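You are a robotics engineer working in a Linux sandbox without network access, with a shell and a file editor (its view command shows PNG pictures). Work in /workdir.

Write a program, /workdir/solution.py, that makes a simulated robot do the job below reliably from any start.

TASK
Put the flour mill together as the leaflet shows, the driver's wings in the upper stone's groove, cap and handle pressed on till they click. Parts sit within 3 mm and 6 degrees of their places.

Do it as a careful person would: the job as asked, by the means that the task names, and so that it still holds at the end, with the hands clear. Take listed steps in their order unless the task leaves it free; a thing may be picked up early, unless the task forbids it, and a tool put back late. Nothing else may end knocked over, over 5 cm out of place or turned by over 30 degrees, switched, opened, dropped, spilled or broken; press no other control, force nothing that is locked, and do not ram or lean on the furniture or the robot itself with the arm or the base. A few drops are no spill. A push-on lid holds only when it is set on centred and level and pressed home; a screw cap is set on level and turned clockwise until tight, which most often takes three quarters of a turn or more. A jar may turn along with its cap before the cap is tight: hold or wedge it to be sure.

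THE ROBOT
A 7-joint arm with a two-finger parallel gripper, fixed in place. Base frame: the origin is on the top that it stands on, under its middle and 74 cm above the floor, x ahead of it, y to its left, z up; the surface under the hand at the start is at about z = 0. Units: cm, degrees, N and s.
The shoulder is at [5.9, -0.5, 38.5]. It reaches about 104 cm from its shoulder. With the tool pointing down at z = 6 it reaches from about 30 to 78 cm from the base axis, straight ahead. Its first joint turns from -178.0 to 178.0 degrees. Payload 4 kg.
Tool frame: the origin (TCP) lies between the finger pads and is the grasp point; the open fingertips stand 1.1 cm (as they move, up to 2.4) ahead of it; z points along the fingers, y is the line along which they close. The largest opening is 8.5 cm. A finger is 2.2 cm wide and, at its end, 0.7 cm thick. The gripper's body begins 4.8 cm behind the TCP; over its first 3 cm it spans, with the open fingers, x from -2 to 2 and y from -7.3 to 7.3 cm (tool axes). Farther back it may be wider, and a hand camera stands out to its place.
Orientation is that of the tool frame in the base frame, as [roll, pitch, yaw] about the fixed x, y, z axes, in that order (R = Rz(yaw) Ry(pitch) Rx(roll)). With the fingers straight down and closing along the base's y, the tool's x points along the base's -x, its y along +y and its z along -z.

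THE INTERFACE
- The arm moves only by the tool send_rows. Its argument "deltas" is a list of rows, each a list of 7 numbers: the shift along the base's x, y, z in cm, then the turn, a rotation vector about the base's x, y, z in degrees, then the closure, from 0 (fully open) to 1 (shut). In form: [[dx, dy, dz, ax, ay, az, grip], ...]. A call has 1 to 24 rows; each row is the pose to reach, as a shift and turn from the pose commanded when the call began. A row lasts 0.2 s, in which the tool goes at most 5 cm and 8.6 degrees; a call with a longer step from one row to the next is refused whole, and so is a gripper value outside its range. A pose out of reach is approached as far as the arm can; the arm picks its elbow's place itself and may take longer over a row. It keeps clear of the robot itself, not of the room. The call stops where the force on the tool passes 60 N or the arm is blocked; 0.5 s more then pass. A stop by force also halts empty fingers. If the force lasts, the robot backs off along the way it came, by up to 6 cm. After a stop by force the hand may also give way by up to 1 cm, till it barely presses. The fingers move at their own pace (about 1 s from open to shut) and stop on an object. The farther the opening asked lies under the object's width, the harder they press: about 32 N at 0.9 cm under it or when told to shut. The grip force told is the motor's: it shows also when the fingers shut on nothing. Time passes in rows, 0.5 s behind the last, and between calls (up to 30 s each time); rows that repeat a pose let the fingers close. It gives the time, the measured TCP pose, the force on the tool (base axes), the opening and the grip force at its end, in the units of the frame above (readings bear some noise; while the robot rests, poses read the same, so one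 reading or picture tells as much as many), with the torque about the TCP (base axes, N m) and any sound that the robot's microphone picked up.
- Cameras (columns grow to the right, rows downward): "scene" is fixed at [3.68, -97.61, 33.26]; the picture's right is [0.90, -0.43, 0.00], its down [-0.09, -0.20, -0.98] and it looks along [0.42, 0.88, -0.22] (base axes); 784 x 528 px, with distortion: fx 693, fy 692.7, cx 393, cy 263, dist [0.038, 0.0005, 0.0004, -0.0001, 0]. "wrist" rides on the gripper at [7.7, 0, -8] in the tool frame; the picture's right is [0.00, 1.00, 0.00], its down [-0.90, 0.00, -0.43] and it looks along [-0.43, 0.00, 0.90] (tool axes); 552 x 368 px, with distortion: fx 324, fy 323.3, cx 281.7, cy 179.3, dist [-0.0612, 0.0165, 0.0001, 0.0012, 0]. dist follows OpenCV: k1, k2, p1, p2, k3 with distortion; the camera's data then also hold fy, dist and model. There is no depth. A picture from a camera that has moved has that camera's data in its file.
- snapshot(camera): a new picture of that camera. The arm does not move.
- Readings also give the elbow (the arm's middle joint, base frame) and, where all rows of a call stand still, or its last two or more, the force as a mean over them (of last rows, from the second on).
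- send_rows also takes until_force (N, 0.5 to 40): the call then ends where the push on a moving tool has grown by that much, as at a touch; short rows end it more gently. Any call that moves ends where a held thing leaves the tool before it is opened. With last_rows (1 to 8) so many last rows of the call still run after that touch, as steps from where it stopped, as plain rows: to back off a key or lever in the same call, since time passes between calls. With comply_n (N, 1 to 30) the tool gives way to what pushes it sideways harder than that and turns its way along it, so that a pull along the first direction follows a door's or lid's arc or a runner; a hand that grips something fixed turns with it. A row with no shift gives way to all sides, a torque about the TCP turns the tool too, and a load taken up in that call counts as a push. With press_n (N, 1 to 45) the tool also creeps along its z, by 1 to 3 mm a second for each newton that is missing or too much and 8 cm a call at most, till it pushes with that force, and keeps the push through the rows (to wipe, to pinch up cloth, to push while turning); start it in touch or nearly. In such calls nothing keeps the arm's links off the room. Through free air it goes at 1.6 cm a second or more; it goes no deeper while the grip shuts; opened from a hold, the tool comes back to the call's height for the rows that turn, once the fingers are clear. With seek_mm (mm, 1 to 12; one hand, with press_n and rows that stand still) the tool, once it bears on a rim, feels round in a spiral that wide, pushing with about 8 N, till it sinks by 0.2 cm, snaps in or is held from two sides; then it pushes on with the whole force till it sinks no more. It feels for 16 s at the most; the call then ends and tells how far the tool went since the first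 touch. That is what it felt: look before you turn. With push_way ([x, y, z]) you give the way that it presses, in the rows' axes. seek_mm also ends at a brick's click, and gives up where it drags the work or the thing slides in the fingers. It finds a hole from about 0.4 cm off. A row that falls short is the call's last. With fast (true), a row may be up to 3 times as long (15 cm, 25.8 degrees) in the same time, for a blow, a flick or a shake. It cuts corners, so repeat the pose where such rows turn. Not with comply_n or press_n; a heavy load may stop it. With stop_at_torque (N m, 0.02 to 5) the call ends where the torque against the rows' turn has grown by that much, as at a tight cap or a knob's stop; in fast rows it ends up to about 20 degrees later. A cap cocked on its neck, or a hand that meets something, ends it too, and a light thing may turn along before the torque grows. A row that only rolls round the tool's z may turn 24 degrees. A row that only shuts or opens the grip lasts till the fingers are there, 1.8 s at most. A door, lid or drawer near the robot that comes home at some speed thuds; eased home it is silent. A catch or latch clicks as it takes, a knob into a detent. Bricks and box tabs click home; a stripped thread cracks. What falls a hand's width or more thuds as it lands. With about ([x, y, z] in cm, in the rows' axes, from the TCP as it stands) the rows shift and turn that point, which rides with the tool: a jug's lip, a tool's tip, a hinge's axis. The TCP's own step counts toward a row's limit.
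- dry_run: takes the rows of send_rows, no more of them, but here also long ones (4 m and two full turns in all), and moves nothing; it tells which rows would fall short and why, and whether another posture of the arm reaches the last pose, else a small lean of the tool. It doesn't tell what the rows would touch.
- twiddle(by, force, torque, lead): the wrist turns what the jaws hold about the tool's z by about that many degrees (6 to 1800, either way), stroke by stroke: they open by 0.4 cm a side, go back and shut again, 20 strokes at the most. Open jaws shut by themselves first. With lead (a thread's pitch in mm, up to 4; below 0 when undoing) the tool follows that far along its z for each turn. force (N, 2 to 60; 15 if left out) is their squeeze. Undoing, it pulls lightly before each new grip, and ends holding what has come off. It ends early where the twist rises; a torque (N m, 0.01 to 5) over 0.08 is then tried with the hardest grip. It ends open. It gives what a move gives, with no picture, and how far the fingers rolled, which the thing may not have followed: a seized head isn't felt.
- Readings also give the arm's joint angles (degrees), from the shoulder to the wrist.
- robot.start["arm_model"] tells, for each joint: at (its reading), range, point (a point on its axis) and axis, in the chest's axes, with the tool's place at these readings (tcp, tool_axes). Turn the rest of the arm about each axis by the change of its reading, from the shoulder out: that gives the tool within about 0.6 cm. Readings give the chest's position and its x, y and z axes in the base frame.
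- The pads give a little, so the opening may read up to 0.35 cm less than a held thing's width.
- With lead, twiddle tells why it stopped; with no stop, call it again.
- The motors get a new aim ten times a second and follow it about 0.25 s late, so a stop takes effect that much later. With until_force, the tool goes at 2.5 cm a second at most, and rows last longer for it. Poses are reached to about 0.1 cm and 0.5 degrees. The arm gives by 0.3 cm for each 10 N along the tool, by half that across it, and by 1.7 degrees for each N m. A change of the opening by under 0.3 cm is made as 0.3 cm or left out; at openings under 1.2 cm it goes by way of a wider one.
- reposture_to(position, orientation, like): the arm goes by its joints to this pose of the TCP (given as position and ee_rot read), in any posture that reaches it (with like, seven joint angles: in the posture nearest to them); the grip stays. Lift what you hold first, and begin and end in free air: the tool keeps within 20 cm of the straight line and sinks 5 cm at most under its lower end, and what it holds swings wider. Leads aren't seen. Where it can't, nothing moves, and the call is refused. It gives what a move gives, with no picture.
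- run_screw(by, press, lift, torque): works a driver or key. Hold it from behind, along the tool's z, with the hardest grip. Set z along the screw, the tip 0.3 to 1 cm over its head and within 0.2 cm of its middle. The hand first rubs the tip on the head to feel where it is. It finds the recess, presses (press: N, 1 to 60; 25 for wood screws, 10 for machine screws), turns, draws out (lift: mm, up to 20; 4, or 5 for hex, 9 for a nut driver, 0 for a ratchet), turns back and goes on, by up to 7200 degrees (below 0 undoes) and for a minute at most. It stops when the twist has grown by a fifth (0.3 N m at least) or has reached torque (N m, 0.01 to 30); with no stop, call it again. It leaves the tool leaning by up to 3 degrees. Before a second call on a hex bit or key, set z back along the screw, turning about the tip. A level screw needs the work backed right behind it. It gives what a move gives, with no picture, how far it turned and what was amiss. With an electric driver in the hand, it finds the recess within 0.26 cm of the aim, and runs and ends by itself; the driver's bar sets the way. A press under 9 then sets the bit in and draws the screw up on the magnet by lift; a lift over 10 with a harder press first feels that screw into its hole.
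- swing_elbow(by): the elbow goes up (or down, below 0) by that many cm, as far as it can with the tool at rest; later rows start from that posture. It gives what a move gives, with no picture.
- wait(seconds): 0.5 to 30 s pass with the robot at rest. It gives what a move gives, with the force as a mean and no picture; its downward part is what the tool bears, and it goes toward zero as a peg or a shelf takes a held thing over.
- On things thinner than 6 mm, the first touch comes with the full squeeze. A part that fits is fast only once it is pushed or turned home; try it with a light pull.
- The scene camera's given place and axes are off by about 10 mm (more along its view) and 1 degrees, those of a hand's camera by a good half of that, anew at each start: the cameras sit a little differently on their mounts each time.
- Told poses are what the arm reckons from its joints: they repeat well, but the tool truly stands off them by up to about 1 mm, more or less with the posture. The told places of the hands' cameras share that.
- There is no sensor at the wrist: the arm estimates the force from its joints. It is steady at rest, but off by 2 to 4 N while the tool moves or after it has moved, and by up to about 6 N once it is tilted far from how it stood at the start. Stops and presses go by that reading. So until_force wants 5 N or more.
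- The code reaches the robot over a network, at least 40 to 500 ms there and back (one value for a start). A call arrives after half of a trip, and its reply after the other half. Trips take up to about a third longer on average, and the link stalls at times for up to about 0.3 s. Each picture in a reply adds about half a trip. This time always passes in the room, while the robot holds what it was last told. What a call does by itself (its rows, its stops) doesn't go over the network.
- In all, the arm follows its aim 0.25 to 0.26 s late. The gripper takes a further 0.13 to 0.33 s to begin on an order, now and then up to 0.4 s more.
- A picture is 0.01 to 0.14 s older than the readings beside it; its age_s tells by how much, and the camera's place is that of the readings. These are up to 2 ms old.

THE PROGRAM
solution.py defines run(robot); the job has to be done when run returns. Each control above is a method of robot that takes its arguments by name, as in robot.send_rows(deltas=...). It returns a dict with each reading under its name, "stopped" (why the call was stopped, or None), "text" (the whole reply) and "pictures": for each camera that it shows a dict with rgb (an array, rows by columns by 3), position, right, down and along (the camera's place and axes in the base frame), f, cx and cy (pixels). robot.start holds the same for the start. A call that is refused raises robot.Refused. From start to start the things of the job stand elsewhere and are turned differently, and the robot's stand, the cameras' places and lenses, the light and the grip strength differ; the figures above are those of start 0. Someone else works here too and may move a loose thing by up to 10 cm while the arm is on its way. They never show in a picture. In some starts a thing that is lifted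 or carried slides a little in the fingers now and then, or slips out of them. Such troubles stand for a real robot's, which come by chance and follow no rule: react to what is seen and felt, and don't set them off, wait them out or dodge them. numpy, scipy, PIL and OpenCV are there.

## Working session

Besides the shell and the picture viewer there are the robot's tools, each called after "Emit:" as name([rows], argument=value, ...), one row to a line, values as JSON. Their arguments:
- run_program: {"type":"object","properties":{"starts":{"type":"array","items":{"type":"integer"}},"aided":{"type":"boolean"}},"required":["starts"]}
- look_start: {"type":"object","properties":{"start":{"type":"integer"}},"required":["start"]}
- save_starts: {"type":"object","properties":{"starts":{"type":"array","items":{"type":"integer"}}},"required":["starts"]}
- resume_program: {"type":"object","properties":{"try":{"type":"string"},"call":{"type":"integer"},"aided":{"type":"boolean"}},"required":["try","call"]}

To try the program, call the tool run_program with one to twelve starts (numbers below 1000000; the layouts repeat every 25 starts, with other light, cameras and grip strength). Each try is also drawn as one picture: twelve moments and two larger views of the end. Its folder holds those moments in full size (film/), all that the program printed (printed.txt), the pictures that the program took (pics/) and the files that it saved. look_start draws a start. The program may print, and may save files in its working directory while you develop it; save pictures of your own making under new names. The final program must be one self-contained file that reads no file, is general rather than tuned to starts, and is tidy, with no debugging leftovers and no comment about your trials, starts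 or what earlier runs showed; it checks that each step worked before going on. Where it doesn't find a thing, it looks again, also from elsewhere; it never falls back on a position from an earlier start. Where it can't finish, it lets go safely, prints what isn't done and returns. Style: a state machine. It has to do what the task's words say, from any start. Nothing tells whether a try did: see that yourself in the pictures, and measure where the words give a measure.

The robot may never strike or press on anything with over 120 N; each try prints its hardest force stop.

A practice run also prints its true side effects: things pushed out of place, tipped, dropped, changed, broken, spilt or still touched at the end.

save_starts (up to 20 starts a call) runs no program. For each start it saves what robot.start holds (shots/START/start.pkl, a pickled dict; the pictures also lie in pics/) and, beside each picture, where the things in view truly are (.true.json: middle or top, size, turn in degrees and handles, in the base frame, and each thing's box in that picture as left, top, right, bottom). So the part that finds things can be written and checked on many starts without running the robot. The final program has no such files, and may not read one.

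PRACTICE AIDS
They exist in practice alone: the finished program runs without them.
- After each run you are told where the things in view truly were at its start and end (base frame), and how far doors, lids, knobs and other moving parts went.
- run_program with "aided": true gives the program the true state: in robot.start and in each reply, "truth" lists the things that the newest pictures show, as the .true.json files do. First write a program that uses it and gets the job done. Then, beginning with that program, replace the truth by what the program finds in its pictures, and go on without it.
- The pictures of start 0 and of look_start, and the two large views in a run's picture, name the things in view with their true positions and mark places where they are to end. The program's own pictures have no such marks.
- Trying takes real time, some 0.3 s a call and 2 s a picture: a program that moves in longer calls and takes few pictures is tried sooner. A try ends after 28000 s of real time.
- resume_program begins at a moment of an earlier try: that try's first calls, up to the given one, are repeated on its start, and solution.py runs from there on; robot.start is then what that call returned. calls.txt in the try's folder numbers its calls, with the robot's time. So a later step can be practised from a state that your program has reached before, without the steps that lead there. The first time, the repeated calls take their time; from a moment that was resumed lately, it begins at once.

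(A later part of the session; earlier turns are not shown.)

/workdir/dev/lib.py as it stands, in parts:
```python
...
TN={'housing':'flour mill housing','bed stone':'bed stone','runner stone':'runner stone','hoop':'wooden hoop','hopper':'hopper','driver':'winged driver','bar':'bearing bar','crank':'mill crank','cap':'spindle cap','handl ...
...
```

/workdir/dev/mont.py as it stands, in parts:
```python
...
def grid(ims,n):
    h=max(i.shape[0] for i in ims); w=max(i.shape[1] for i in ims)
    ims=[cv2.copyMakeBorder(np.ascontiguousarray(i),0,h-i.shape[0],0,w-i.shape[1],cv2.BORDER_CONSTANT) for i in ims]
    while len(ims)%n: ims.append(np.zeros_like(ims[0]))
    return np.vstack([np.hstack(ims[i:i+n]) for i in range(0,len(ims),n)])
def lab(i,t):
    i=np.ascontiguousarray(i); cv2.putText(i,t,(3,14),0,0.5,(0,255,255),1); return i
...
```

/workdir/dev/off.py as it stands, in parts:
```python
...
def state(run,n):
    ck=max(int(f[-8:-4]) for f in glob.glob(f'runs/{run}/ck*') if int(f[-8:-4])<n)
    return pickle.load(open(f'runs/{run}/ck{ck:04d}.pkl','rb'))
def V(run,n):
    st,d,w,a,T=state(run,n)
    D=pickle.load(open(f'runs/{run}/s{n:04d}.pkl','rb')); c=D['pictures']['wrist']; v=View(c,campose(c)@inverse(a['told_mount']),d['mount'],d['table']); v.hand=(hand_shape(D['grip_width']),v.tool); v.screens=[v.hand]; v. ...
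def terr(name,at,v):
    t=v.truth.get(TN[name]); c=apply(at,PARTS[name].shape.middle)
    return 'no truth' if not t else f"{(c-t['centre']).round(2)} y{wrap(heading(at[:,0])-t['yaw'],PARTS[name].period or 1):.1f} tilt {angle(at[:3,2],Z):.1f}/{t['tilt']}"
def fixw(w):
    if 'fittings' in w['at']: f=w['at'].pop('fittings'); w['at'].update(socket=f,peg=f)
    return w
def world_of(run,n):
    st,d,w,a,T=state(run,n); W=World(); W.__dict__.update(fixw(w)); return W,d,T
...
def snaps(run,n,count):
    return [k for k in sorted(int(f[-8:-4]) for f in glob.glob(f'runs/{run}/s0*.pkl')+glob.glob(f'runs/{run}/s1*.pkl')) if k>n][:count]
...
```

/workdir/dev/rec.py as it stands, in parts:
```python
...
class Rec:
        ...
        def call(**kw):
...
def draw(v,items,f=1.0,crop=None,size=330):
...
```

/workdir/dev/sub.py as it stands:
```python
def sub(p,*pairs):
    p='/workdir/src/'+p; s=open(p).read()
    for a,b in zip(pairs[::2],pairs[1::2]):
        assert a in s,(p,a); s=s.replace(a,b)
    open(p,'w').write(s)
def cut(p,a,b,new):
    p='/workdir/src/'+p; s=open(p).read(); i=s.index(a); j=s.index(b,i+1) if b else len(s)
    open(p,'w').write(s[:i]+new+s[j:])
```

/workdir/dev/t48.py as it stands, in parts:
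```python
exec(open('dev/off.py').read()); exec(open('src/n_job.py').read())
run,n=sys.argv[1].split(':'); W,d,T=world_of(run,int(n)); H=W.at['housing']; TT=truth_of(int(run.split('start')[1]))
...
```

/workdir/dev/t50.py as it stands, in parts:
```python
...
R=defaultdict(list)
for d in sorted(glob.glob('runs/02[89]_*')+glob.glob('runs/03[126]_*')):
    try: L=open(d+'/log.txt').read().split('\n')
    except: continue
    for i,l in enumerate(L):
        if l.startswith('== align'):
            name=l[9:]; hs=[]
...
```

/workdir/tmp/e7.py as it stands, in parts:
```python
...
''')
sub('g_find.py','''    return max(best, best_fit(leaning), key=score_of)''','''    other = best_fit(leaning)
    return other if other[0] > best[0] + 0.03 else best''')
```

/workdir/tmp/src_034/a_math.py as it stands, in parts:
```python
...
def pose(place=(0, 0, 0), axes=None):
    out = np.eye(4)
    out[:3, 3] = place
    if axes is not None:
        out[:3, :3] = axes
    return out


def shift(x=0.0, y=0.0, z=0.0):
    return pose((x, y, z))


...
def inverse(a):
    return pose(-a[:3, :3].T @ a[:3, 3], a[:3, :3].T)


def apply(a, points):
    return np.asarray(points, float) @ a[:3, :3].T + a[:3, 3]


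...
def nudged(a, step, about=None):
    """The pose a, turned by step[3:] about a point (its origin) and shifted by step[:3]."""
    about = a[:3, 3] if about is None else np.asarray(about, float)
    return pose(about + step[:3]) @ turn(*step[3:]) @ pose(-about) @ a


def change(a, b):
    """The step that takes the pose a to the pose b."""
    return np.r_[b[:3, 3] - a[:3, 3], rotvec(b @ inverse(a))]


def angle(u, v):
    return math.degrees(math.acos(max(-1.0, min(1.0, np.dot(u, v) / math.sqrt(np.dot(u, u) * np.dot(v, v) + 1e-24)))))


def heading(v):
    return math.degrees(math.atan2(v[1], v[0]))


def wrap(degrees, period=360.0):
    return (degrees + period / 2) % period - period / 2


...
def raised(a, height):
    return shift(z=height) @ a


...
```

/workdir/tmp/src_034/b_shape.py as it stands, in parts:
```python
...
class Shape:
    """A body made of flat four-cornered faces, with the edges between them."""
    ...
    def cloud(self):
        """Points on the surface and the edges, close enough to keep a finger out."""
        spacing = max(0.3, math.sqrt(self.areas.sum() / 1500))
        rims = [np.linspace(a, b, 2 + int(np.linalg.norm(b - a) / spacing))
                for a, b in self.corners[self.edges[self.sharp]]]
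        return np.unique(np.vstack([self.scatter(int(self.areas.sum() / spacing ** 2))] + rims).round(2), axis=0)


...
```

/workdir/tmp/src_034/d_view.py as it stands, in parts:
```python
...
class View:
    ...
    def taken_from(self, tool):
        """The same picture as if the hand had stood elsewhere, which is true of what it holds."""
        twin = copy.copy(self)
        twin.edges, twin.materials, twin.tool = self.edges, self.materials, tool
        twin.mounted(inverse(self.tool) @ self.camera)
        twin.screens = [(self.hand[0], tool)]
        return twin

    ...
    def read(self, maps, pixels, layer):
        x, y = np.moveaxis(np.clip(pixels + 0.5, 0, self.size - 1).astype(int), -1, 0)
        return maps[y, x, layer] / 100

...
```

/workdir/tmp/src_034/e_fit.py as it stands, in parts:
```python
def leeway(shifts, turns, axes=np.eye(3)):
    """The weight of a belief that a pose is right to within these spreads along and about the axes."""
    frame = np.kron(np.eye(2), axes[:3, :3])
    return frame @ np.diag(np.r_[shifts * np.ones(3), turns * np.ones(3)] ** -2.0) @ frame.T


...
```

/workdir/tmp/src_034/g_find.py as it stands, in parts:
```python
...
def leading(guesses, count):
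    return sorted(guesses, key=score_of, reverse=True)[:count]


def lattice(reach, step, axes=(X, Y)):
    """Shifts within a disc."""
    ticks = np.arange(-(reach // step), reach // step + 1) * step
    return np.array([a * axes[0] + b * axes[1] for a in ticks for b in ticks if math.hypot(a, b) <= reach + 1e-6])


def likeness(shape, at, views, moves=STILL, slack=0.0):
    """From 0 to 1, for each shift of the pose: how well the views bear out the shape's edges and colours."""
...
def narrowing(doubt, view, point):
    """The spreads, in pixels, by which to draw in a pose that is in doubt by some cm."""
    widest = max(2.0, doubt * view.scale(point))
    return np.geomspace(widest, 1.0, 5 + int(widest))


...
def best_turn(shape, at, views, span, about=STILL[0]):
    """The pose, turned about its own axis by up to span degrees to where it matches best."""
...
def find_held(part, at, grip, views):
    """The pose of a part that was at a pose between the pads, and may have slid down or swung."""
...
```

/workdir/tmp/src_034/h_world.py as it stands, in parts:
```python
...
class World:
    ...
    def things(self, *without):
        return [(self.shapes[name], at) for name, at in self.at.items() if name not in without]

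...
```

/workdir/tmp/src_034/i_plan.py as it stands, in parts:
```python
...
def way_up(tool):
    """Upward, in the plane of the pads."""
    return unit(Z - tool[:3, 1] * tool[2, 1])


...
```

```bash
cd /workdir && cat > dev/t51.py <<'E'
# held-part harness: t51.py part[,part] [variant file] ; prints errors after two see_held
exec(open('dev/off.py').read())
if len(sys.argv)>2 and sys.argv[2]!='-': exec(open(sys.argv[2]).read())
names=[n.replace('_',' ') for n in sys.argv[1].split(',')]
only=sys.argv[3].split(',') if len(sys.argv)>3 else None
def cases(name):
    for d in sorted(glob.glob('runs/02[89]_*')+glob.glob('runs/03[16789]_*')+glob.glob('runs/04?_*')):
        if not os.path.exists(d+'/log.txt') or only and not any(d.endswith(o) for o in only): continue
        L=open(d+'/log.txt').read().split('\n'); first=False
        for i,l in enumerate(L):
            if l.startswith('gripped'): first=True
            if l=='== align '+name and first:
                first=False
                hs=[int(L[j-1].split(']')[0].strip(' [')) for j in range(i+1,min(i+14,len(L))) if L[j].startswith('held') and 'ERR' in L[j]][:2]
                if len(hs)==2: yield d[5:],hs
def NT(v): return globals()[v[1]](*v[2][:len(globals()[v[1]]._fields)])
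ims=[]
for name in names:
  E=[]; t0=time.time()
  for run,hs in cases(name):
    st,d,w,a,T=state(run,hs[0])
    if st!='align': continue
    grip=Grip(*d['grip'][2]); in_hand=d['in_hand']; W=World(); W.__dict__.update(fixw(w)); earlier=[]; part=PARTS[name]; nominal=in_hand
    for n in hs:
        v=V(run,n); v.screens=[v.hand]+W.things(name)
        views=[e.taken_from(v.tool) for e in earlier]+[v]
        at=find_held(part,v.tool@in_hand,grip,views); in_hand=inverse(v.tool)@at; earlier=[v]
    t=v.truth.get(TN[name])
    if not t: continue
    c=apply(at,part.shape.middle)-t['centre']; dt=angle(at[:3,2],Z)-t['tilt']; dy=wrap(heading(at[:,0])-t['yaw'],part.period) if part.period else 0
    mv=change(v.tool@nominal@pose(grip.centre),at@pose(grip.centre)); like=likeness(part.shape,at,views)[0]
    E.append([np.linalg.norm(c[:2]),abs(c[2]),abs(dt),abs(dy),like])
    if E[-1][0]>0.3 or E[-1][1]>0.45 or abs(dt)>2 or np.linalg.norm(mv[3:5])>2.5 or abs(mv[2])>0.3 or only:
        print(' ',run,hs[0],f'{like:.2f} mv',mv.round(1),'err',c.round(2),f'y{dy:.1f} t{dt:.1f}/{t["tilt"]}'); ims.append(lab(draw(v,[(part.shape,at)],crop=0,size=400),f'{run} {hs[1]}'))
  E=np.array(E); print('##',name,len(E),'mean xy,z,tilt,yaw,like',E.mean(0),'max',E.max(0),f'{(time.time()-t0)/len(E):.1f}s')
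if ims: cv2.imwrite(f'tmp/held_{names[0][:3]}.png',grid(ims[:12],4))
E
cat dev/mont.py; (python dev/t51.py hoop > tmp/h1.txt 2>&1 &); python dev/t51.py runner_stone,spindle | sed 's/  */ /g; s/\[ /[/g; s/ \]/]/g'; cat tmp/h1.txt| sed 's/  */ /g; s/\[ /[/g; s/ \]/]/g'
```

```text
import cv2,numpy as np,pickle,sys,glob,os
def g(f,cam=None):
    o=pickle.load(open(f,'rb'))['pictures']; return (o[cam] if cam else list(o.values())[0])['rgb'][:,:,::-1]
def grid(ims,n):
    h=max(i.shape[0] for i in ims); w=max(i.shape[1] for i in ims)
    ims=[cv2.copyMakeBorder(np.ascontiguousarray(i),0,h-i.shape[0],0,w-i.shape[1],cv2.BORDER_CONSTANT) for i in ims]
    while len(ims)%n: ims.append(np.zeros_like(ims[0]))
    return np.vstack([np.hstack(ims[i:i+n]) for i in range(0,len(ims),n)])
def lab(i,t):
    i=np.ascontiguousarray(i); cv2.putText(i,t,(3,14),0,0.5,(0,255,255),1); return i
def z(im,f): return cv2.resize(im,None,fx=f,fy=f,interpolation=cv2.INTER_CUBIC)
 029_start9 140 0.48 mv [-0.1 -0. -0.7 -0.3 0.6 -5.7] err [0.06 -0.05 -0.15] y-2.4 t-4.7/5
 031_start1 181 0.47 mv [0. 0. -0.4 -1.4 0.7 -1.7] err [0.12 -0.06 0.07] y-0.6 t0.4/0
 031_start12 151 0.28 mv [-0.1 0.1 -0. -0.5 -1.1 2.2] err [-0.3 0.15 0.55] y-1.2 t-5.4/6
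 031_start3 158 0.43 mv [-0.1 -0. 0. -0.5 3.7 1.6] err [-0.19 0.06 0.07] y0.7 t-0.5/4
 031_start6 149 0.33 mv [0.1 -0.2 -0.5 -0.4 1. -12.3] err [0.15 0.16 -0.12] y-4.0 t-5.0/6
 031_start7 229 0.36 mv [0. -0.1 -0.2 -0. 0.4 0.2] err [-0.08 0.08 0.18] y-1.8 t-4.8/5
 031_start8 149 0.28 mv [-0.1 0. -0. 0.1 0.4 1.1] err [-0.43 0.47 0.5] y-5.2 t-8.8/9
 031_start9 148 0.52 mv [-0.2 -0. -0.5 -0.3 0.4 -5.2] err [0.06 -0.02 -0.1] y-1.5 t-2.9/4
 036_start24 155 0.47 mv [-0.3 -0.1 -0.9 0.4 1.2 4.5] err [-0.08 0.03 -0.21] y3.7 t-6.0/7
 036_start32 161 0.21 mv [0.1 -0.1 0.1 0. -0.4 -2.] err [-0.25 0.22 0.74] y-6.3 t-6.5/7
 036_start39 155 0.32 mv [0. -0.2 -1.4 0.6 -0.3 -8.] err [0.09 -0.08 -0.81] y-3.2 t-9.0/10
 036_start58 157 0.29 mv [0. -0. -0.5 0.4 -1.1 -0.1] err [-0.58 0.44 0.15] y-6.1 t-8.1/9
## runner stone 37 mean xy,z,tilt,yaw,like [0.16 0.18 1.88 1.32 0.43] max [0.72 0.81 9. 6.33 0.52] 4.1s
 029_start9 207 0.38 mv [0. -0. -0. 0.2 0.1 -2.] err [0.07 -0.05 1.48] y-2.0 t0.5/0
 036_start19 225 0.36 mv [0. -0. -2.4 -0.1 0.1 -5.9] err [0.05 0. -2.37] y-6.5 t0.2/0
 036_start24 233 0.40 mv [0. 0. -1.4 0. 0.3 0.] err [-0.02 0.11 -1.37] y-0.0 t0.4/0
## spindle 38 mean xy,z,tilt,yaw,like [0.11 0.24 0.33 4.86 0.38] max [0.27 2.37 0.95 9.98 0.47] 2.4s
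 028_start1 316 0.32 mv [0. 0. -0.1 -1.6 -0.3 -0.1] err [-0.12 -0.5 0.24] y0.0 t-0.6/1
 029_start4 368 0.32 mv [-0.1 -0. -0.1 -1.1 2. -0.1] err [0.11 0.47 0.03] y0.0 t-2.7/4
 031_start2 340 0.48 mv [-0. 0. -1.4 -0.5 -2.6 -0.1] err [-0.05 -0.1 0.01] y0.0 t-1.0/2
 031_start6 395 0.27 mv [0. -0.1 0.1 -0.5 0.8 -0.1] err [0.06 0.45 0.21] y0.0 t-5.6/6
 036_start18 343 0.30 mv [0. 0. -0.3 -0.3 0.2 -0.1] err [0.54 -0.25 -0.27] y0.0 t-4.6/5
 036_start32 379 0.38 mv [-0. -0.1 -0.1 -1. 2.2 -0.2] err [0.06 0.41 0.09] y0.0 t-0.7/2
 036_start50 384 0.38 mv [0.1 0. 0. -0.2 -1.8 -0.1] err [0.02 -0.32 0.1] y0.0 t0.8/1
## hoop 31 mean xy,z,tilt,yaw,like [0.19 0.14 0.83 0. 0.43] max [0.6 0.42 5.56 0. 0.54] 2.4s
```

```bash
cd /workdir && cat > tmp/v1.py <<'E'
def find_held(part, at, grip, views):
    """The pose of a part that was at a pose between the pads, and may have slid down, swung or drooped."""
    shape, tool, pinched = part.shape, views[-1].tool, apply(at, grip.centre)
    hub = grip.centre - grip.tool[:3, 1] * (grip.centre @ grip.tool[:3, 1])
    down, closing = -way_up(tool), tool[:3, 1]
    aside = np.cross(down, closing)
    moves, guesses = lattice(0.3, 0.1, (aside, down / 2)), []
    slender = 0.25 if shape.stuff[0] == MIRROR else 1.0
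    lever, notch = np.cross(apply(at, shape.cloud.mean(0)) - pinched, -Z), min(6.0, 20 / shape.radius)
    overhung = abs(lever @ aside) > 2
    swings = np.arange(6) * np.sign(lever @ closing) if abs(lever @ closing) > 0.8 else range(-2 * overhung, 2 * overhung + 1)
    droops = np.arange(4 if overhung and shape.stuff[0] == SANDSTONE else 1) * np.sign(lever @ aside)

    def oddity(guess):
        step = change(at @ pose(grip.centre), guess @ pose(grip.centre))
        return (0.25 * abs(step[:3] @ aside) + 0.08 * min(abs(step[:3] @ down) / 0.4, 1)
                + 0.002 * math.hypot(step[3:] @ closing, step[3:] @ aside))

    for drop, swung, drooped in product(np.arange(0, 2.6, 0.3), sorted(swings, key=abs), droops):
        guess = nudged(at, np.r_[down * drop, notch * (closing * swung + aside * drooped)], pinched)
        scores = likeness(shape, guess, views, moves, 0.08) - 0.25 * np.abs(moves @ aside)
        guesses.append((scores.max() - oddity(guess), pose(moves[scores.argmax()]) @ guess))
    tries, belief = [], leeway((0.06, 0.04, 0.06), slender * (1 + 2 * overhung), tool)
    for guess in [at, guesses[0][1]] + [guess for _, guess in leading(guesses[1:], 3 + 3 * overhung)]:
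        guess = fit(shape, guess, views, belief, narrowing(0.15, views[-1], pinched), grip.centre if overhung else hub)[0]
        if part.period:
            guess = fit(shape, best_turn(shape, guess, views, 6, hub), views, belief, (2, 1.5, 1, 1), hub)[0]
        tries.append((likeness(shape, guess, views)[0] - oddity(guess), guess))
    return max(tries, key=score_of)[1]
E
cat > dev/sq.sh <<'E'
#!/bin/bash
sed 's/  */ /g; s/\[ /[/g; s/ \]/]/g'
E
chmod +x dev/sq.sh; (python dev/t51.py hoop tmp/v1.py > tmp/h1.txt 2>&1 &); timeout 560 python dev/t51.py runner_stone tmp/v1.py 031_start12,031_start6,031_start7,031_start8,036_start24,036_start32,036_start39,036_start58,029_start9,031_start9,036_start13,036_start1,036_start48 | dev/sq.sh; cat tmp/h1.txt| dev/sq.sh
```

```text
 029_start9 140 0.41 mv [-0.1 -0. -0.3 6.2 -0.6 -4.9] err [0.12 -0.01 0.15] y-1.4 t1.8/5
 031_start12 151 0.53 mv [-0.1 -0. -0.1 5.7 -1.4 5.3] err [-0.05 0.09 0.12] y2.1 t0.1/6
 031_start6 149 0.36 mv [0. -0.3 -0.2 2.9 -0.9 -11.1] err [0.11 0.13 -0.05] y-2.8 t-2.8/6
 031_start7 229 0.48 mv [-0.1 -0.1 -0.1 1.7 -3.3 1.4] err [-0.09 0.07 0.06] y-0.7 t-1.0/5
 031_start8 149 0.37 mv [-0. 0. -0.2 -2.2 -10.3 2.1] err [-0.16 0.39 0.08] y-4.6 t1.7/9
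 031_start9 148 0.39 mv [-0.1 -0.1 -0.2 7.3 0.3 -4.1] err [0.17 -0.05 0.21] y-0.3 t3.4/4
 036_start1 156 0.50 mv [-0.1 -0.1 0. -0.5 -0.3 -0.8] err [0.09 -0.12 0.14] y-0.8 t0.3/0
 036_start13 154 0.44 mv [0. 0.1 0. 0.4 0.7 -0.6] err [-0.06 -0.03 0.02] y0.2 t0.1/0
 036_start24 155 0.50 mv [-0.1 -0.1 -0.9 1.4 4.9 3.1] err [-0.04 -0.01 -0.31] y2.4 t-2.3/7
 036_start32 161 0.36 mv [0.1 -0.1 -0.2 8.3 -3. -0.1] err [-0.15 0.33 0.01] y-4.1 t2.1/7
 036_start39 155 0.49 mv [-0.2 -0.1 -0.3 9. 1.8 -5.] err [-0.01 0.04 0.05] y0.2 t-0.9/10
 036_start48 160 0.39 mv [-0.1 -0.1 -0. 0.7 0.7 0.8] err [-0.14 0.15 0.03] y-0.5 t0.8/0
 036_start58 157 0.33 mv [0. -0.1 0. 8.1 -2.2 -0.7] err [-0.56 0.53 0.27] y-6.4 t-0.7/9
## runner stone 13 mean xy,z,tilt,yaw,like [0.21 0.12 1.39 2.04 0.43] max [0.77 0.31 3.45 6.43 0.53] 8.1s
```

View /workdir/tmp/held_run.png

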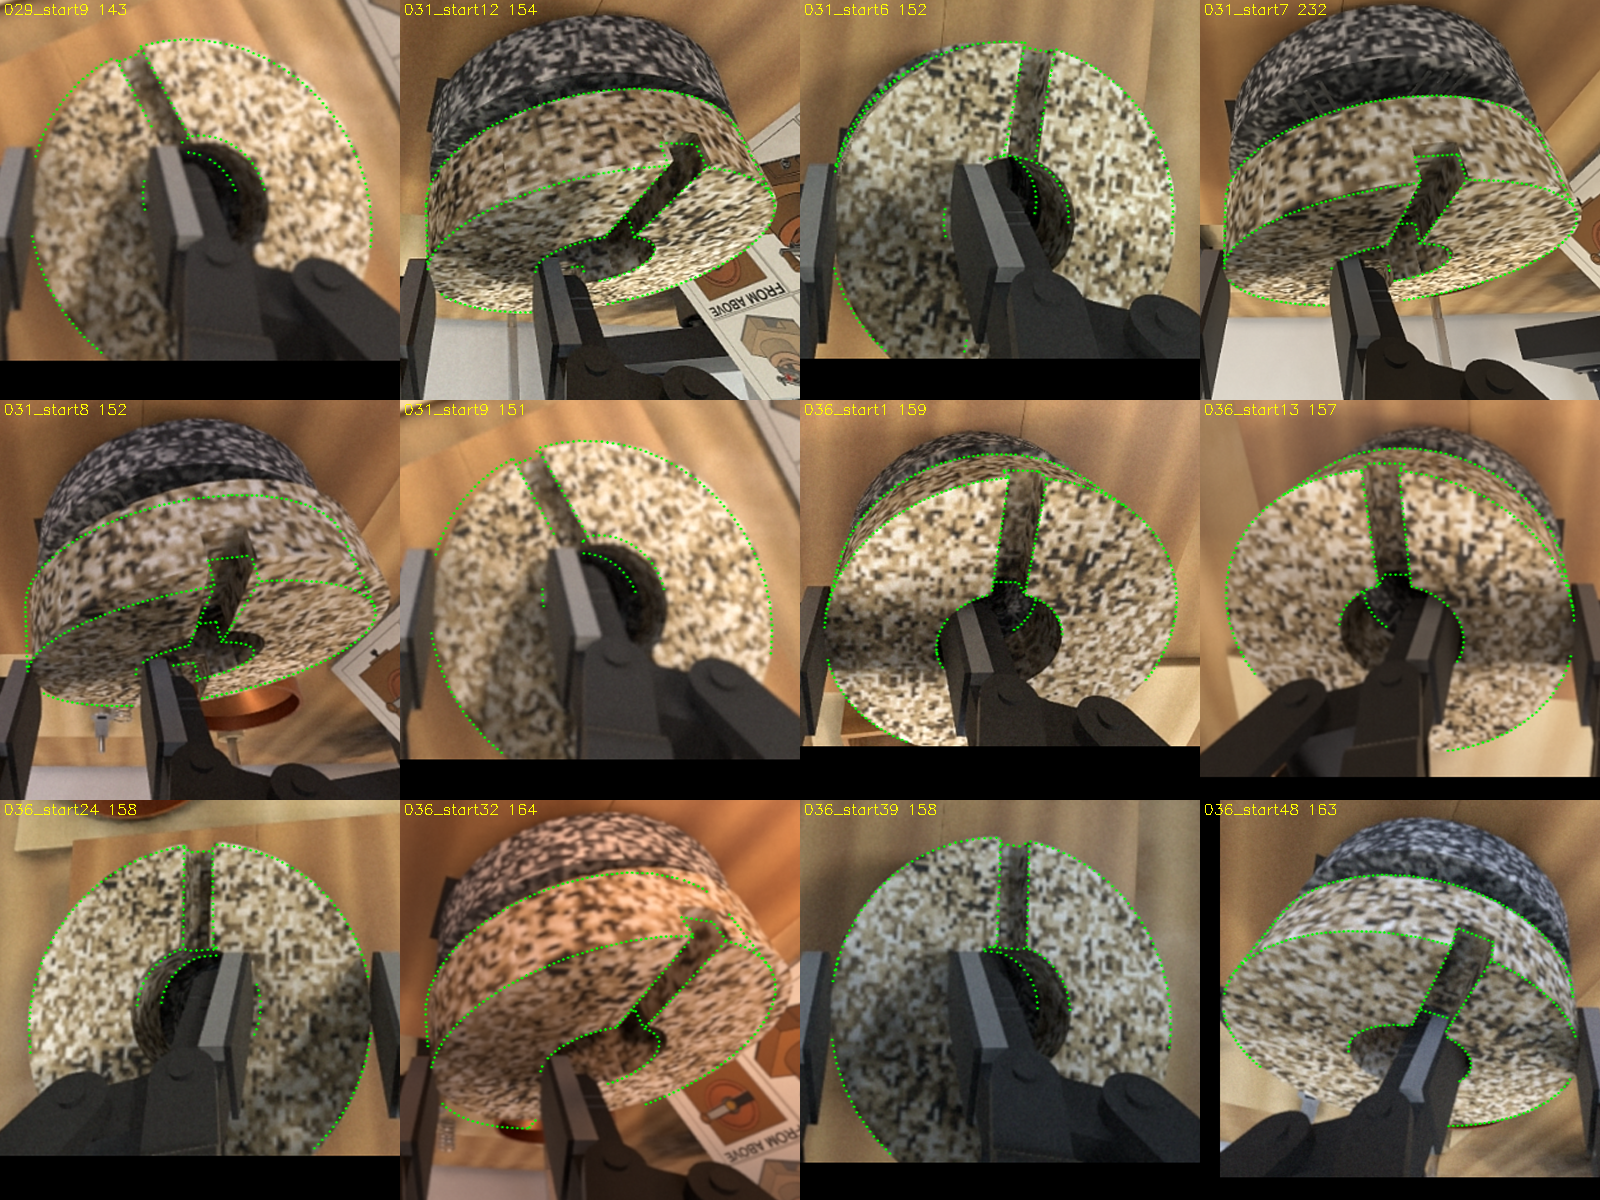

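```bash
cd /workdir && sleep 60; cat tmp/h1.txt| dev/sq.sh
```

```text
 028_start1 316 0.34 mv [0. -0. 0.1 -1.6 -0.5 0.3] err [-0.11 -0.5 0.48] y0.0 t-0.5/1
 028_start5 324 0.51 mv [-0.1 -0.3 -0.3 1. 1.8 0.6] err [-0.14 0.15 0.06] y0.0 t1.6/0
 029_start4 368 0.52 mv [-0. -0. -0. -3.9 2.6 4.] err [-0. -0.02 0.05] y0.0 t-0.1/4
 031_start2 340 0.56 mv [-0.1 0.1 -1.3 -1.6 -2.5 -3.2] err [0.1 0.09 0.05] y0.0 t-0.3/2
 031_start6 395 0.55 mv [0.1 -0.1 -0.2 -6. 2.5 -0.] err [0.05 0.17 -0.01] y0.0 t0.1/6
 036_start1 347 0.49 mv [-0.1 0.1 0. 1.6 1.7 0.5] err [0.02 -0.04 0.08] y0.0 t2.0/0
 036_start18 343 0.53 mv [-0.1 0. -0.1 3.4 3. 1.4] err [0.16 0.01 0.06] y0.0 t-0.5/5
 036_start32 379 0.53 mv [-0. -0.2 -0.1 -2.4 2.2 1.5] err [-0.01 0.07 0.02] y0.0 t0.6/2
 036_start58 415 0.50 mv [-0. -0. -0. -1.4 2.6 1.9] err [-0.13 -0.02 0.13] y0.0 t1.0/1
## hoop 31 mean xy,z,tilt,yaw,like [0.13 0.12 0.5 0. 0.48] max [0.51 0.48 2.01 0. 0.56] 3.8s
```

```bash
cd /workdir && cat > tmp/v2.py <<'E'
def find_held(part, at, grip, views):
    """The pose of a part that was at a pose between the pads, and may have slid down, swung, drooped or twisted."""
    shape, tool, pinched = part.shape, views[-1].tool, apply(at, grip.centre)
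    hub = grip.centre - grip.tool[:3, 1] * (grip.centre @ grip.tool[:3, 1])
    down, closing = -way_up(tool), tool[:3, 1]
    aside = np.cross(down, closing)
    lever = np.cross(apply(at, shape.cloud.mean(0)) - pinched, -Z)
    overhung = int(abs(lever @ aside) > 2)
    heavy = overhung * (shape.stuff[0] in (GRANITE, SANDSTONE))
    swings = range(6) if abs(lever @ closing) > 0.8 else (0, 1, -1, 2, -2)[:1 + 4 * overhung]
    axes = np.array([axis * math.copysign(min(6.0, 20 / shape.radius), lever @ axis) for axis in (closing, aside, down)])
    moves, guesses = lattice(0.3, 0.1, (aside, down / 2)), []

    def oddity(guess):
        step = change(at @ pose(grip.centre), guess @ pose(grip.centre))
        return (0.25 * abs(step[:3] @ aside) + 0.08 * min(abs(step[:3] @ down) / 0.4, 1)
                + 0.002 * math.hypot(step[3:] @ closing, step[3:] @ aside))

    for drop, *notches in product(np.arange(0, 2.6 - 1.5 * heavy, 0.3), swings, range(1 + 3 * heavy), (0, 1, -1)[:1 + 2 * heavy]):
        guess = nudged(at, np.r_[down * drop, notches @ axes], pinched)
        scores = likeness(shape, guess, views, moves, 0.08) - 0.25 * np.abs(moves @ aside)
        guesses.append((scores.max() - oddity(guess), pose(moves[scores.argmax()]) @ guess))
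    tries, belief = [], leeway((0.06, 0.04, 0.06), 0.25 if shape.stuff[0] == MIRROR else 1 + 2 * overhung, tool)
    for guess in [at, guesses[0][1]] + [guess for _, guess in leading(guesses[1:], 3 + 4 * overhung)]:
        guess = fit(shape, guess, views, belief, narrowing(0.15, views[-1], pinched), grip.centre if overhung else hub)[0]
        if part.period:
            guess = fit(shape, best_turn(shape, guess, views, 6, hub), views, belief, (2, 1.5, 1, 1), hub)[0]
        tries.append((likeness(shape, guess, views)[0] - oddity(guess), guess))
    return max(tries, key=score_of)[1]
E
cp tmp/v2.py tmp/v3.py; cat >> tmp/v3.py <<'E'
PARTS['spindle'].shape.stuff[:]=MIRROR
E
(python dev/t51.py spindle tmp/v3.py > tmp/h1.txt 2>&1 &); timeout 560 python dev/t51.py runner_stone tmp/v2.py 031_start12,031_start6,031_start7,031_start8,036_start24,036_start32,036_start39,036_start58,029_start9,031_start9,036_start13,036_start1,036_start48 | dev/sq.sh; cat tmp/h1.txt| dev/sq.sh
```

```text
 029_start9 140 0.49 mv [-0.2 0.1 -0.6 -1.5 -1.7 -4.8] err [0.03 -0.03 -0.14] y-1.5 t-2.8/5
 031_start12 151 0.53 mv [-0. -0. -0.2 6.2 -0.3 3.8] err [-0.1 0.1 0.08] y0.6 t0.5/6
 031_start6 149 0.36 mv [0. -0.1 0.1 2.6 -1.8 -10.4] err [0.1 0.23 0.18] y-2.1 t-2.7/6
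 031_start7 229 0.49 mv [-0.1 -0.1 -0.1 1.6 -3.5 1.6] err [-0.07 0.05 0.07] y-0.5 t-0.9/5
 031_start8 149 0.35 mv [-0. -0.1 0.1 2.8 -6.2 1.8] err [-0.23 0.41 0.25] y-4.6 t-2.0/9
 031_start9 148 0.50 mv [-0.3 0.2 -0.1 -0.2 -3.4 -3.5] err [0.04 0.06 0.13] y0.1 t0.9/4
 036_start1 156 0.49 mv [-0.1 -0.1 0. -0.5 -0.3 -0.8] err [0.1 -0.11 0.14] y-0.7 t0.3/0
 036_start13 154 0.45 mv [0. 0.1 0. 0.4 0.6 -0.6] err [-0.05 -0.03 0.03] y0.1 t0.1/0
 036_start24 155 0.40 mv [0.2 -0. -0.2 4.2 8.5 2.8] err [0.2 0.15 0.16] y2.3 t2.2/7
 036_start32 161 0.40 mv [-0. -0.1 -0.2 6.6 -4.6 3.2] err [-0.02 0.16 0.02] y-1.0 t1.4/7
 036_start39 155 0.46 mv [-0.1 -0.1 -0.8 6.4 4. -6.5] err [-0.01 0.03 -0.18] y-1.6 t-2.8/10
 036_start48 160 0.39 mv [-0.1 -0.1 -0. 0.7 0.7 0.8] err [-0.14 0.15 0.03] y-0.5 t0.8/0
 036_start58 157 0.39 mv [0.1 -0.2 0. 4.5 -11.8 4.4] err [-0.07 0.22 0.15] y-2.2 t3.4/9
## runner stone 13 mean xy,z,tilt,yaw,like [0.16 0.12 1.59 1.37 0.44] max [0.47 0.25 3.35 4.64 0.53] 9.8s
 029_start9 207 0.37 mv [0.1 -0. -0. -0. -0. 4.9] err [0.1 -0.06 1.49] y4.9 t0.3/0
## spindle 38 mean xy,z,tilt,yaw,like [0.11 0.14 0.34 4.64 0.45] max [0.25 1.49 0.93 9.77 0.53] 2.4s
```

```bash
cd /workdir && cat src/b_shape.py dev/sub.py; sed -n 1,58p src/d_view.py
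```

```text
# ----------------------------------------------------------------------------
# Shapes
# ----------------------------------------------------------------------------

class Shape:
    """A body made of flat four-cornered faces, with the edges between them."""

    def __init__(self, corners, faces, stuff, edges, sides, marks):
        self.corners, self.faces, self.stuff = corners, faces, stuff
        self.edges, self.sides, self.marks = edges, sides, marks
        quads = corners[faces]
        across = np.cross(quads[:, 2] - quads[:, 0], quads[:, 3] - quads[:, 1])
        self.areas = np.linalg.norm(across, axis=1) / 2
        self.normals = unit(across)
        self.centres = quads.mean(1)
        self.offsets = (self.normals * self.centres).sum(1)
        bend = (self.normals[sides[:, 0]] * self.normals[sides[:, 1]]).sum(1)
        self.sharp = (bend < 0.88) & marks
        self.bounds = np.array([[corners.min(0), corners.max(0)]])
        self.middle = self.bounds[0].mean(0)
        self.radius = np.linalg.norm(corners - self.middle, axis=1).max()

    def __add__(self, other):
        corners, faces = len(self.corners), len(self.faces)
        return Shape(np.vstack([self.corners, other.corners]),
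                     np.vstack([self.faces, other.faces + corners]),
                     np.r_[self.stuff, other.stuff],
                     np.vstack([self.edges, other.edges + corners]),
                     np.vstack([self.sides, other.sides + faces]),
                     np.r_[self.marks, other.marks])

    def moved(self, by):
        return Shape(apply(by, self.corners), self.faces, self.stuff, self.edges, self.sides, self.marks)

    def scatter(self, count):
        """Points spread evenly over the surface."""
        k = np.arange(count) + 0.5
        face = np.searchsorted(np.cumsum(self.areas) / self.areas.sum(), k / count)
        u, v = (k * 0.7548777 % 1)[:, None], (k * 0.5698403 % 1)[:, None]
        q = self.corners[self.faces[face]]
        return (q[:, 0] * (1 - u) + q[:, 1] * u) * (1 - v) + (q[:, 3] * (1 - u) + q[:, 2] * u) * v

    @cached_property
    def specks(self):
        return self.scatter(30)

    @cached_property
    def cloud(self):
        """Points on the surface and the edges, close enough to keep a finger out."""
        spacing = max(0.3, math.sqrt(self.areas.sum() / 1500))
        rims = [np.linspace(a, b, 2 + int(np.linalg.norm(b - a) / spacing))
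                for a, b in self.corners[self.edges[self.sharp]]]
        return np.unique(np.vstack([self.scatter(int(self.areas.sum() / spacing ** 2))] + rims).round(2), axis=0)


def sweep(outline, profile, stuff, plain=()):
    """A closed profile of (scale, z) pairs, swept round an outline. Rings in plain show no edge."""
    n, m = len(outline), len(profile)
    corners = np.array([(x * r, y * r, z) for r, z in profile for x, y in outline], float)
    i, j = (a.ravel() for a in np.mgrid[:m, :n])
    here, beside, above = i * n + j, i * n + (j + 1) % n, (i + 1) % m * n + j
    faces = np.c_[here, beside, (i + 1) % m * n + (j + 1) % n, above]
    edges = np.r_[np.c_[here, beside], np.c_[here, above]]
    sides = np.r_[np.c_[here, (i - 1) % m * n + j], np.c_[here, i * n + (j - 1) % n]]
    radii = np.array([r for r, _ in profile])
    real = np.r_[radii[i] > 0, radii[i] + radii[(i + 1) % m] > 0]
    marks = np.r_[~np.isin(i, plain), np.ones(n * m, bool)]
    return Shape(corners, faces, np.full(n * m, stuff), edges[real], sides[real], marks[real])


def lathe(profile, stuff, count=32, plain=()):
    """A turned body; its profile of (radius, z) goes up on the outside."""
    turns = np.arange(count) * 2 * math.pi / count
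    return sweep(np.c_[np.cos(turns), np.sin(turns)], profile, stuff, plain)


def disc(radius, low, high, stuff):
    return lathe([(0, low), (radius, low), (radius, high), (0, high)], stuff, 24)


def box(xs, ys, zs, stuff):
    a, b = (xs[1] - xs[0]) / 2, (ys[1] - ys[0]) / 2
    body = sweep([(a, -b), (a, b), (-a, b), (-a, -b)], [(0, zs[0]), (1, zs[0]), (1, zs[1]), (0, zs[1])], stuff)
    return body.moved(shift(xs[0] + a, ys[0] + b))


def both(size):
    return -size / 2, size / 2
def sub(p,*pairs):
    p='/workdir/src/'+p; s=open(p).read()
    for a,b in zip(pairs[::2],pairs[1::2]):
        assert a in s,(p,a); s=s.replace(a,b)
    open(p,'w').write(s)
def cut(p,a,b,new):
    p='/workdir/src/'+p; s=open(p).read(); i=s.index(a); j=s.index(b,i+1) if b else len(s)
    open(p,'w').write(s[:i]+new+s[j:])


# ----------------------------------------------------------------------------
# Pictures, and fitting shapes to their edges
# ----------------------------------------------------------------------------

# Each material's ranges of lightness, warmth and tint (against the table's) and of roughness.
ANY = (-9, 9)
LOOKS = {
    WOOD: ((-1.6, -0.12), (0.09, 0.5), (-0.15, 0.2), ANY),
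    OAK: (ANY, (0.06, 0.4), (-0.15, 0.2), ANY),
    PINE: ((-0.5, 9), (-0.3, -0.08), (-0.1, 0.07), (-9, -3.6)),
    TIMBER: (ANY, (-0.27, 9), ANY, ANY),
    STEEL: ((-0.6, 9), (-9, -0.3), ANY, ANY),
    MIRROR: (ANY, (-9, -0.25), ANY, ANY),
    COIL: ((-0.95, 9), (-9, -0.1), ANY, (-3.8, 9)),
    IRON: ((-9, -0.42), (-9, -0.15), ANY, ANY),
    SHADE: ((-9, -0.45), ANY, ANY, ANY),
    COPPER: (ANY, (0.38, 9), (0.0, 9), ANY),
    BRASS: (ANY, (0.0, 9), (-9, -0.17), ANY),
    GRANITE: (ANY, (-9, -0.36), ANY, (-3.4, 9)),
    SANDSTONE: (ANY, (-0.37, -0.1), ANY, (-3.5, 9)),
    PAPER: ((-0.5, 9), (-9, -0.3), ANY, ANY),
}
SOFTNESS = (0.25, 0.1, 0.1, 0.5)
BEARINGS = 8


def colours(rgb):
    """Each pixel's lightness, warmth, tint and roughness."""
    red, green, blue = cv2.split(np.log(cv2.GaussianBlur(rgb, (0, 0), 1.0) + 8))
    grey = np.log(rgb.mean(2) + 8)
    grain = np.abs(cv2.GaussianBlur(grey, (0, 0), 0.7) - cv2.GaussianBlur(grey, (0, 0), 1.6))
    rough = cv2.GaussianBlur(np.log(cv2.medianBlur(grain, 5) + 0.004), (0, 0), 1.5)
    return cv2.merge([(red + green + blue) / 3, red - blue, red + blue - 2 * green, rough])


def table_colour(views):
    seen = np.concatenate([colours(view.rgb)[::4, ::4].reshape(-1, 4) for view in views])
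    return np.median(seen[seen[:, 1] > min(0.45, np.percentile(seen[:, 1], 85))], axis=0) * (1, 1, 1, 0)


class View:
    """One picture of the hand camera, with what is known to stand in its way."""

    def __init__(self, picture, tool, mount, table):
        self.rgb = np.asarray(picture["rgb"], np.float32)[:, :, :3]
        self.size = np.array(self.rgb.shape[1::-1])
        self.focal = np.array([picture["f"], picture.get("fy", picture["f"])], float)
        self.centre = np.array([picture["cx"], picture["cy"]], float)
        self.lens = np.asarray(picture.get("dist", np.zeros(5)), float)
        self.tool, self.table = tool, table
        self.screens = []
        self.mounted(mount)
        red, green, blue = cv2.split(self.rgb)
        self.tones = cv2.merge([(red + green + blue) / 3, (red - blue) * 0.9, (red + blue - 2 * green) * 0.9])

    def mounted(self, mount):
```

```bash
cd /workdir && cat > tmp/e1.py <<'E'
exec(open('dev/sub.py').read())
sub('b_shape.py','''    def scatter(self, count):''','''    def made_of(self, stuff):
        return Shape(self.corners, self.faces, np.full_like(self.stuff, stuff), self.edges, self.sides, self.marks)

    def scatter(self, count):''')
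cut('g_find.py','def find_held(',None,'''def find_held(part, at, grip, views):
    """The pose of a part that was at a pose between the pads, and may have slid down, swung, drooped or twisted."""
    mirror = part.shape.stuff[0] == MIRROR
    shape, tool, pinched = part.shape.made_of(MIRROR) if mirror else part.shape, views[-1].tool, apply(at, grip.centre)
    hub = grip.centre - grip.tool[:3, 1] * (grip.centre @ grip.tool[:3, 1])
    down, closing = -way_up(tool), tool[:3, 1]
    aside = np.cross(down, closing)
    lever, notch = np.cross(apply(at, shape.cloud.mean(0)) - pinched, -Z), min(6.0, 20 / shape.radius)
    axes = np.array([axis * math.copysign(notch, lever @ axis) for axis in (closing, aside, down)])
    overhung = abs(lever @ aside) > 2
    drops, droops, twists = np.arange(0, 2.6, 0.3), (0,), (0,)
    swings = range(6) if abs(lever @ closing) > 0.8 else (0, 1, -1, 2, -2) if overhung else (0,)
    if shape.stuff[0] in (GRANITE, SANDSTONE):
        drops, droops, twists = drops[:4], range(4), (0, 1, -1)

    def oddity(guess):
        step = change(at @ pose(grip.centre), guess @ pose(grip.centre))
        return (0.25 * abs(step[:3] @ aside) + 0.08 * min(abs(step[:3] @ down) / 0.4, 1)
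                + 0.002 * math.hypot(step[3:] @ closing, step[3:] @ aside))

    moves, guesses = lattice(0.3, 0.1, (aside, down / 2)), []
    for drop, *notches in product(drops, swings, droops, twists):
        guess = nudged(at, np.r_[down * drop, notches @ axes], pinched)
        scores = likeness(shape, guess, views, moves, 0.08) - 0.25 * np.abs(moves @ aside)
        guesses.append((scores.max() - oddity(guess), pose(moves[scores.argmax()]) @ guess))
    tries, belief = [], leeway((0.06, 0.04, 0.06), 0.25 if mirror else 3 if overhung else 1, tool)
    spreads = narrowing(0.15, views[-1], pinched)
    for guess in [at, guesses[0][1]] + [guess for _, guess in leading(guesses[1:], 7 if overhung else 3)]:
        guess = fit(shape, guess, views, belief, spreads, grip.centre if overhung else hub)[0]
        if part.period:
            guess = fit(shape, best_turn(shape, guess, views, 6, hub), views, belief, (2, 1.5, 1, 1), hub)[0]
        tries.append((likeness(shape, guess, views)[0] - oddity(guess), guess))
    return max(tries, key=score_of)[1]
''')
E
python tmp/e1.py && (python dev/t51.py bed_stone,bar > tmp/h1.txt 2>&1 &) ; cd /workdir; timeout 570 python dev/t51.py hopper,drawer,crank | dev/sq.sh
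```

```text
 028_start5 415 0.55 mv [0. 0. -0. 2.1 -2.8 1.6] err [-0.02 0.15 0.26] y0.0 t-0.1/1
 029_start4 456 0.58 mv [-0. -0. 0. 0.5 2.6 -2.2] err [0.06 0.06 0.01] y0.0 t-0.5/1
 031_start5 447 0.55 mv [0.1 0.1 -0. -3.8 0.3 -0.6] err [-0.09 0.13 0.19] y0.0 t-0.5/3
 036_start50 500 0.55 mv [0.1 -0. 0. -1.6 -3.1 -0.5] err [0.13 -0.23 0.1] y0.0 t0.1/1
## hopper 30 mean xy,z,tilt,yaw,like [0.1 0.11 0.31 0. 0.56] max [0.26 0.37 0.59 0. 0.6] 9.5s
 029_start4 859 0.58 mv [-0.1 -0. -0.2 2.7 -2.7 0.2] err [0.02 -0.01 -0.03] y0.4 t-0.4/2
 031_start6 771 0.59 mv [0.1 -0. -0.2 3. -2.9 -0.5] err [0.03 -0.01 0.06] y-0.9 t0.3/0
 036_start32 894 0.45 mv [0. 0. -0.1 -3.2 0.1 0.3] err [0. 0.11 0.03] y0.3 t0.2/0
 036_start50 799 0.56 mv [0. 0.2 0.1 -3.8 -3.2 0.4] err [0.14 -0.02 0.01] y0.0 t0.2/0
## drawer 30 mean xy,z,tilt,yaw,like [0.09 0.07 0.31 0.32 0.56] max [0.18 0.19 1.76 1.44 0.6] 4.3s
 028_start10 623 0.59 mv [0.2 0. 0.1 -2.1 2.1 -0.] err [0.12 -0.1 -0.19] y-1.3 t1.4/1
 028_start2 536 0.52 mv [-0. 0.1 0.1 -8.2 7. 0.2] err [-0. 0.11 0.12] y0.1 t-0.8/2
 028_start5 505 0.51 mv [0. -0.1 -0.1 -2.4 -3. -0.5] err [-0.01 0.16 -0.13] y-0.4 t3.9/0
 029_start9 978 0.57 mv [0.3 -0.1 -0.2 -1.4 -3.7 -1.1] err [0.35 0.01 -0.29] y-1.2 t-1.8/3
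 031_start0 539 0.58 mv [0. 0. -0. -3.7 4.2 -0.1] err [-0.1 -0.07 -0.05] y-0.3 t0.1/1
 031_start1 695 0.61 mv [0. 0. 0.2 -1.3 -1.6 -1.1] err [0.05 -0.21 0.05] y-1.4 t-2.0/91
 031_start1 844 0.60 mv [0. 0. 0.2 -2.5 -0.9 -0.5] err [-0.01 -0.22 -0.1] y-0.3 t-0.4/90
 031_start12 600 0.59 mv [-0.1 -0. 0. -1.6 -2.6 -0.5] err [-0.11 -0.2 -0.21] y0.6 t2.8/0
 031_start5 542 0.52 mv [-0. -0.2 -0. -2.4 -2.8 -0.3] err [-0.13 0.07 -0.22] y-0.1 t3.7/0
 031_start9 585 0.51 mv [0.1 0. 0.1 -4.2 -7.6 -0.5] err [0.21 0.18 -0.27] y-1.8 t-3.6/5
 036_start1 539 0.33 mv [0.1 0. 0.1 13.7 -0.1 -12.4] err [-0.88 0.09 -0.8] y-13.0 t-0.6/49
 036_start1 602 0.73 mv [0.1 -0.1 0.1 2.5 0.5 -2.7] err [-0.23 -0.18 -0.01] y-2.4 t-1.5/49
 036_start1 639 0.57 mv [-0. -0.1 0.1 -2.4 1.7 0.5] err [0.15 -0.12 0.04] y-0.5 t2.7/0
 036_start39 667 0.51 mv [0. -0. 0.1 -2.8 -3. -0.] err [-0.07 0. -0.25] y0.9 t-1.6/3
 036_start48 562 0.54 mv [-0.1 -0.1 0. -2.3 -3. -0.4] err [0.04 0.04 -0.12] y-0.8 t3.7/0
## crank 40 mean xy,z,tilt,yaw,like [0.16 0.13 1.18 0.91 0.57] max [0.89 0.8 3.85 13.02 0.73] 3.7s
```

```bash
cd /workdir && cat tmp/h1.txt | dev/sq.sh; cat > dev/t52.py <<'E'
# cocked hoop check: t52.py run call...
exec(open('dev/off.py').read())
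run=sys.argv[1]; ims=[]
for n in map(int,sys.argv[2:]):
    ns=[k for k in snaps(run,n-30,12) if k<=n][-3:]
    W,d,T=world_of(run,ns[0]); views=[V(run,k) for k in ns]; shape=PARTS['hoop'].shape
    for v in views: v.screens=[v.hand]+W.things('hoop')
    seat=W.at['housing']@shift(z=DECK); t0=time.time(); guesses=[]; moves=lattice(0.6,0.15)
    for h,tip in product(np.arange(0,4.5,0.4),lattice(3.2,1.0)*6):
        if math.radians(np.linalg.norm(tip))*5.8>h+0.5: continue
        at=nudged(raised(seat,h),np.r_[0,0,0,tip],apply(W.at['housing'],(0,0,DECK+2*STONE-1)))
        sc=likeness(shape,at,views,moves,0.1); guesses.append((sc.max(),pose(moves[sc.argmax()])@at))
    fits=[fit(shape,at,views,leeway(0.3,3),(3,2,2,1.5,1.5,1,1))[0] for _,at in leading(guesses,3)]
    sc,at=max(((likeness(shape,at,views)[0],at) for at in fits),key=score_of)
    print(n,len(guesses),round(sc,2),terr('hoop',at,views[-1]),f'{time.time()-t0:.1f}s'); ims+= [draw(v,[(shape,at)],crop=0,size=400) for v in views[:2]]
cv2.imwrite('tmp/m.png',grid(ims,4))
E
ls runs/036_start18/*check_0.jpg | tail -14 | tr '\n' ' '; python dev/t52.py 036_start18 441 486 $(ls runs/036_start18/*check_0.jpg | tail -2 | sed 's/.*o0*\([0-9]*\)_check.*/\1/')
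```

```text
 028_start8 98 0.61 mv [-0. 0. -0.4 1.4 -0.7 -1.1] err [0.06 0.1 0.24] y0.0 t-0.1/1
 029_start3 299 0.58 mv [-0. -0. 0.1 -0.3 0.2 -0.9] err [0.01 0.17 -0.49] y0.0 t0.2/0
 029_start3 421 0.55 mv [0. -0. 0. -0.5 1.6 -2.7] err [-0.14 0.11 -0.48] y0.0 t1.5/0
 036_start50 115 0.54 mv [-0. 0. -0.3 3.3 1.9 -0.9] err [0.16 -0.01 0.16] y0.0 t2.5/1
## bed stone 44 mean xy,z,tilt,yaw,like [0.11 0.15 0.46 0. 0.56] max [0.28 0.49 2.53 0. 0.62] 8.7s
 028_start1 464 0.56 mv [-0.1 -0.1 -0.1 -0.5 2.6 0.] err [0.06 -0.12 0.34] y0.2 t-1.7/3
 028_start5 462 0.55 mv [-0.1 -0. 0.1 -2.2 -2.3 -0.] err [-0.01 0.11 0.28] y-0.5 t1.0/0
 029_start1 488 0.54 mv [0. -0.1 -0.1 -0.6 2.3 -0.5] err [0.2 -0.14 0.42] y-0.8 t-3.0/4
 031_start12 523 0.66 mv [0.1 0. 0. 2. 2.1 0.5] err [0.03 0.1 0.09] y0.1 t-0.3/1
 031_start8 508 0.60 mv [-0.1 -0. -0.3 -0. -0.1 -0.1] err [0.01 0.04 0.04] y0.1 t0.3/0
 036_start50 546 0.62 mv [-0.1 0. -0.2 -2.6 2.9 0.5] err [0.12 0.04 0.12] y1.0 t-0.7/3
## bar 30 mean xy,z,tilt,yaw,like [0.1 0.08 0.65 0.4 0.58] max [0.24 0.42 3.01 1.32 0.66] 3.9s
runs/036_start18/o0314_check_0.jpg runs/036_start18/o0441_check_0.jpg runs/036_start18/o0486_check_0.jpg runs/036_start18/o0526_check_0.jpg runs/036_start18/o0559_check_0.jpg runs/036_start18/o0601_check_0.jpg runs/036_start18/o0634_check_0.jpg runs/036_start18/o0671_check_0.jpg runs/036_start18/o0703_check_0.jpg runs/036_start18/o0739_check_0.jpg runs/036_start18/o0773_check_0.jpg runs/036_start18/o0809_check_0.jpg runs/036_start18/o0842_check_0.jpg runs/036_start18/o0873_check_0.jpg 441 340 0.39 [ 0.44 -0.12  0.15] y-0.3 tilt 15.9/19 11.0s
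486 340 0.5 [0.24 0.05 0.06] y-0.0 tilt 13.0/13 11.0s
842 340 0.47 [ 0.21  0.04 -0.13] y-0.0 tilt 7.9/8 10.1s
873 340 0.47 [0.09 0.06 0.02] y0.5 tilt 8.0/8 10.9s
```

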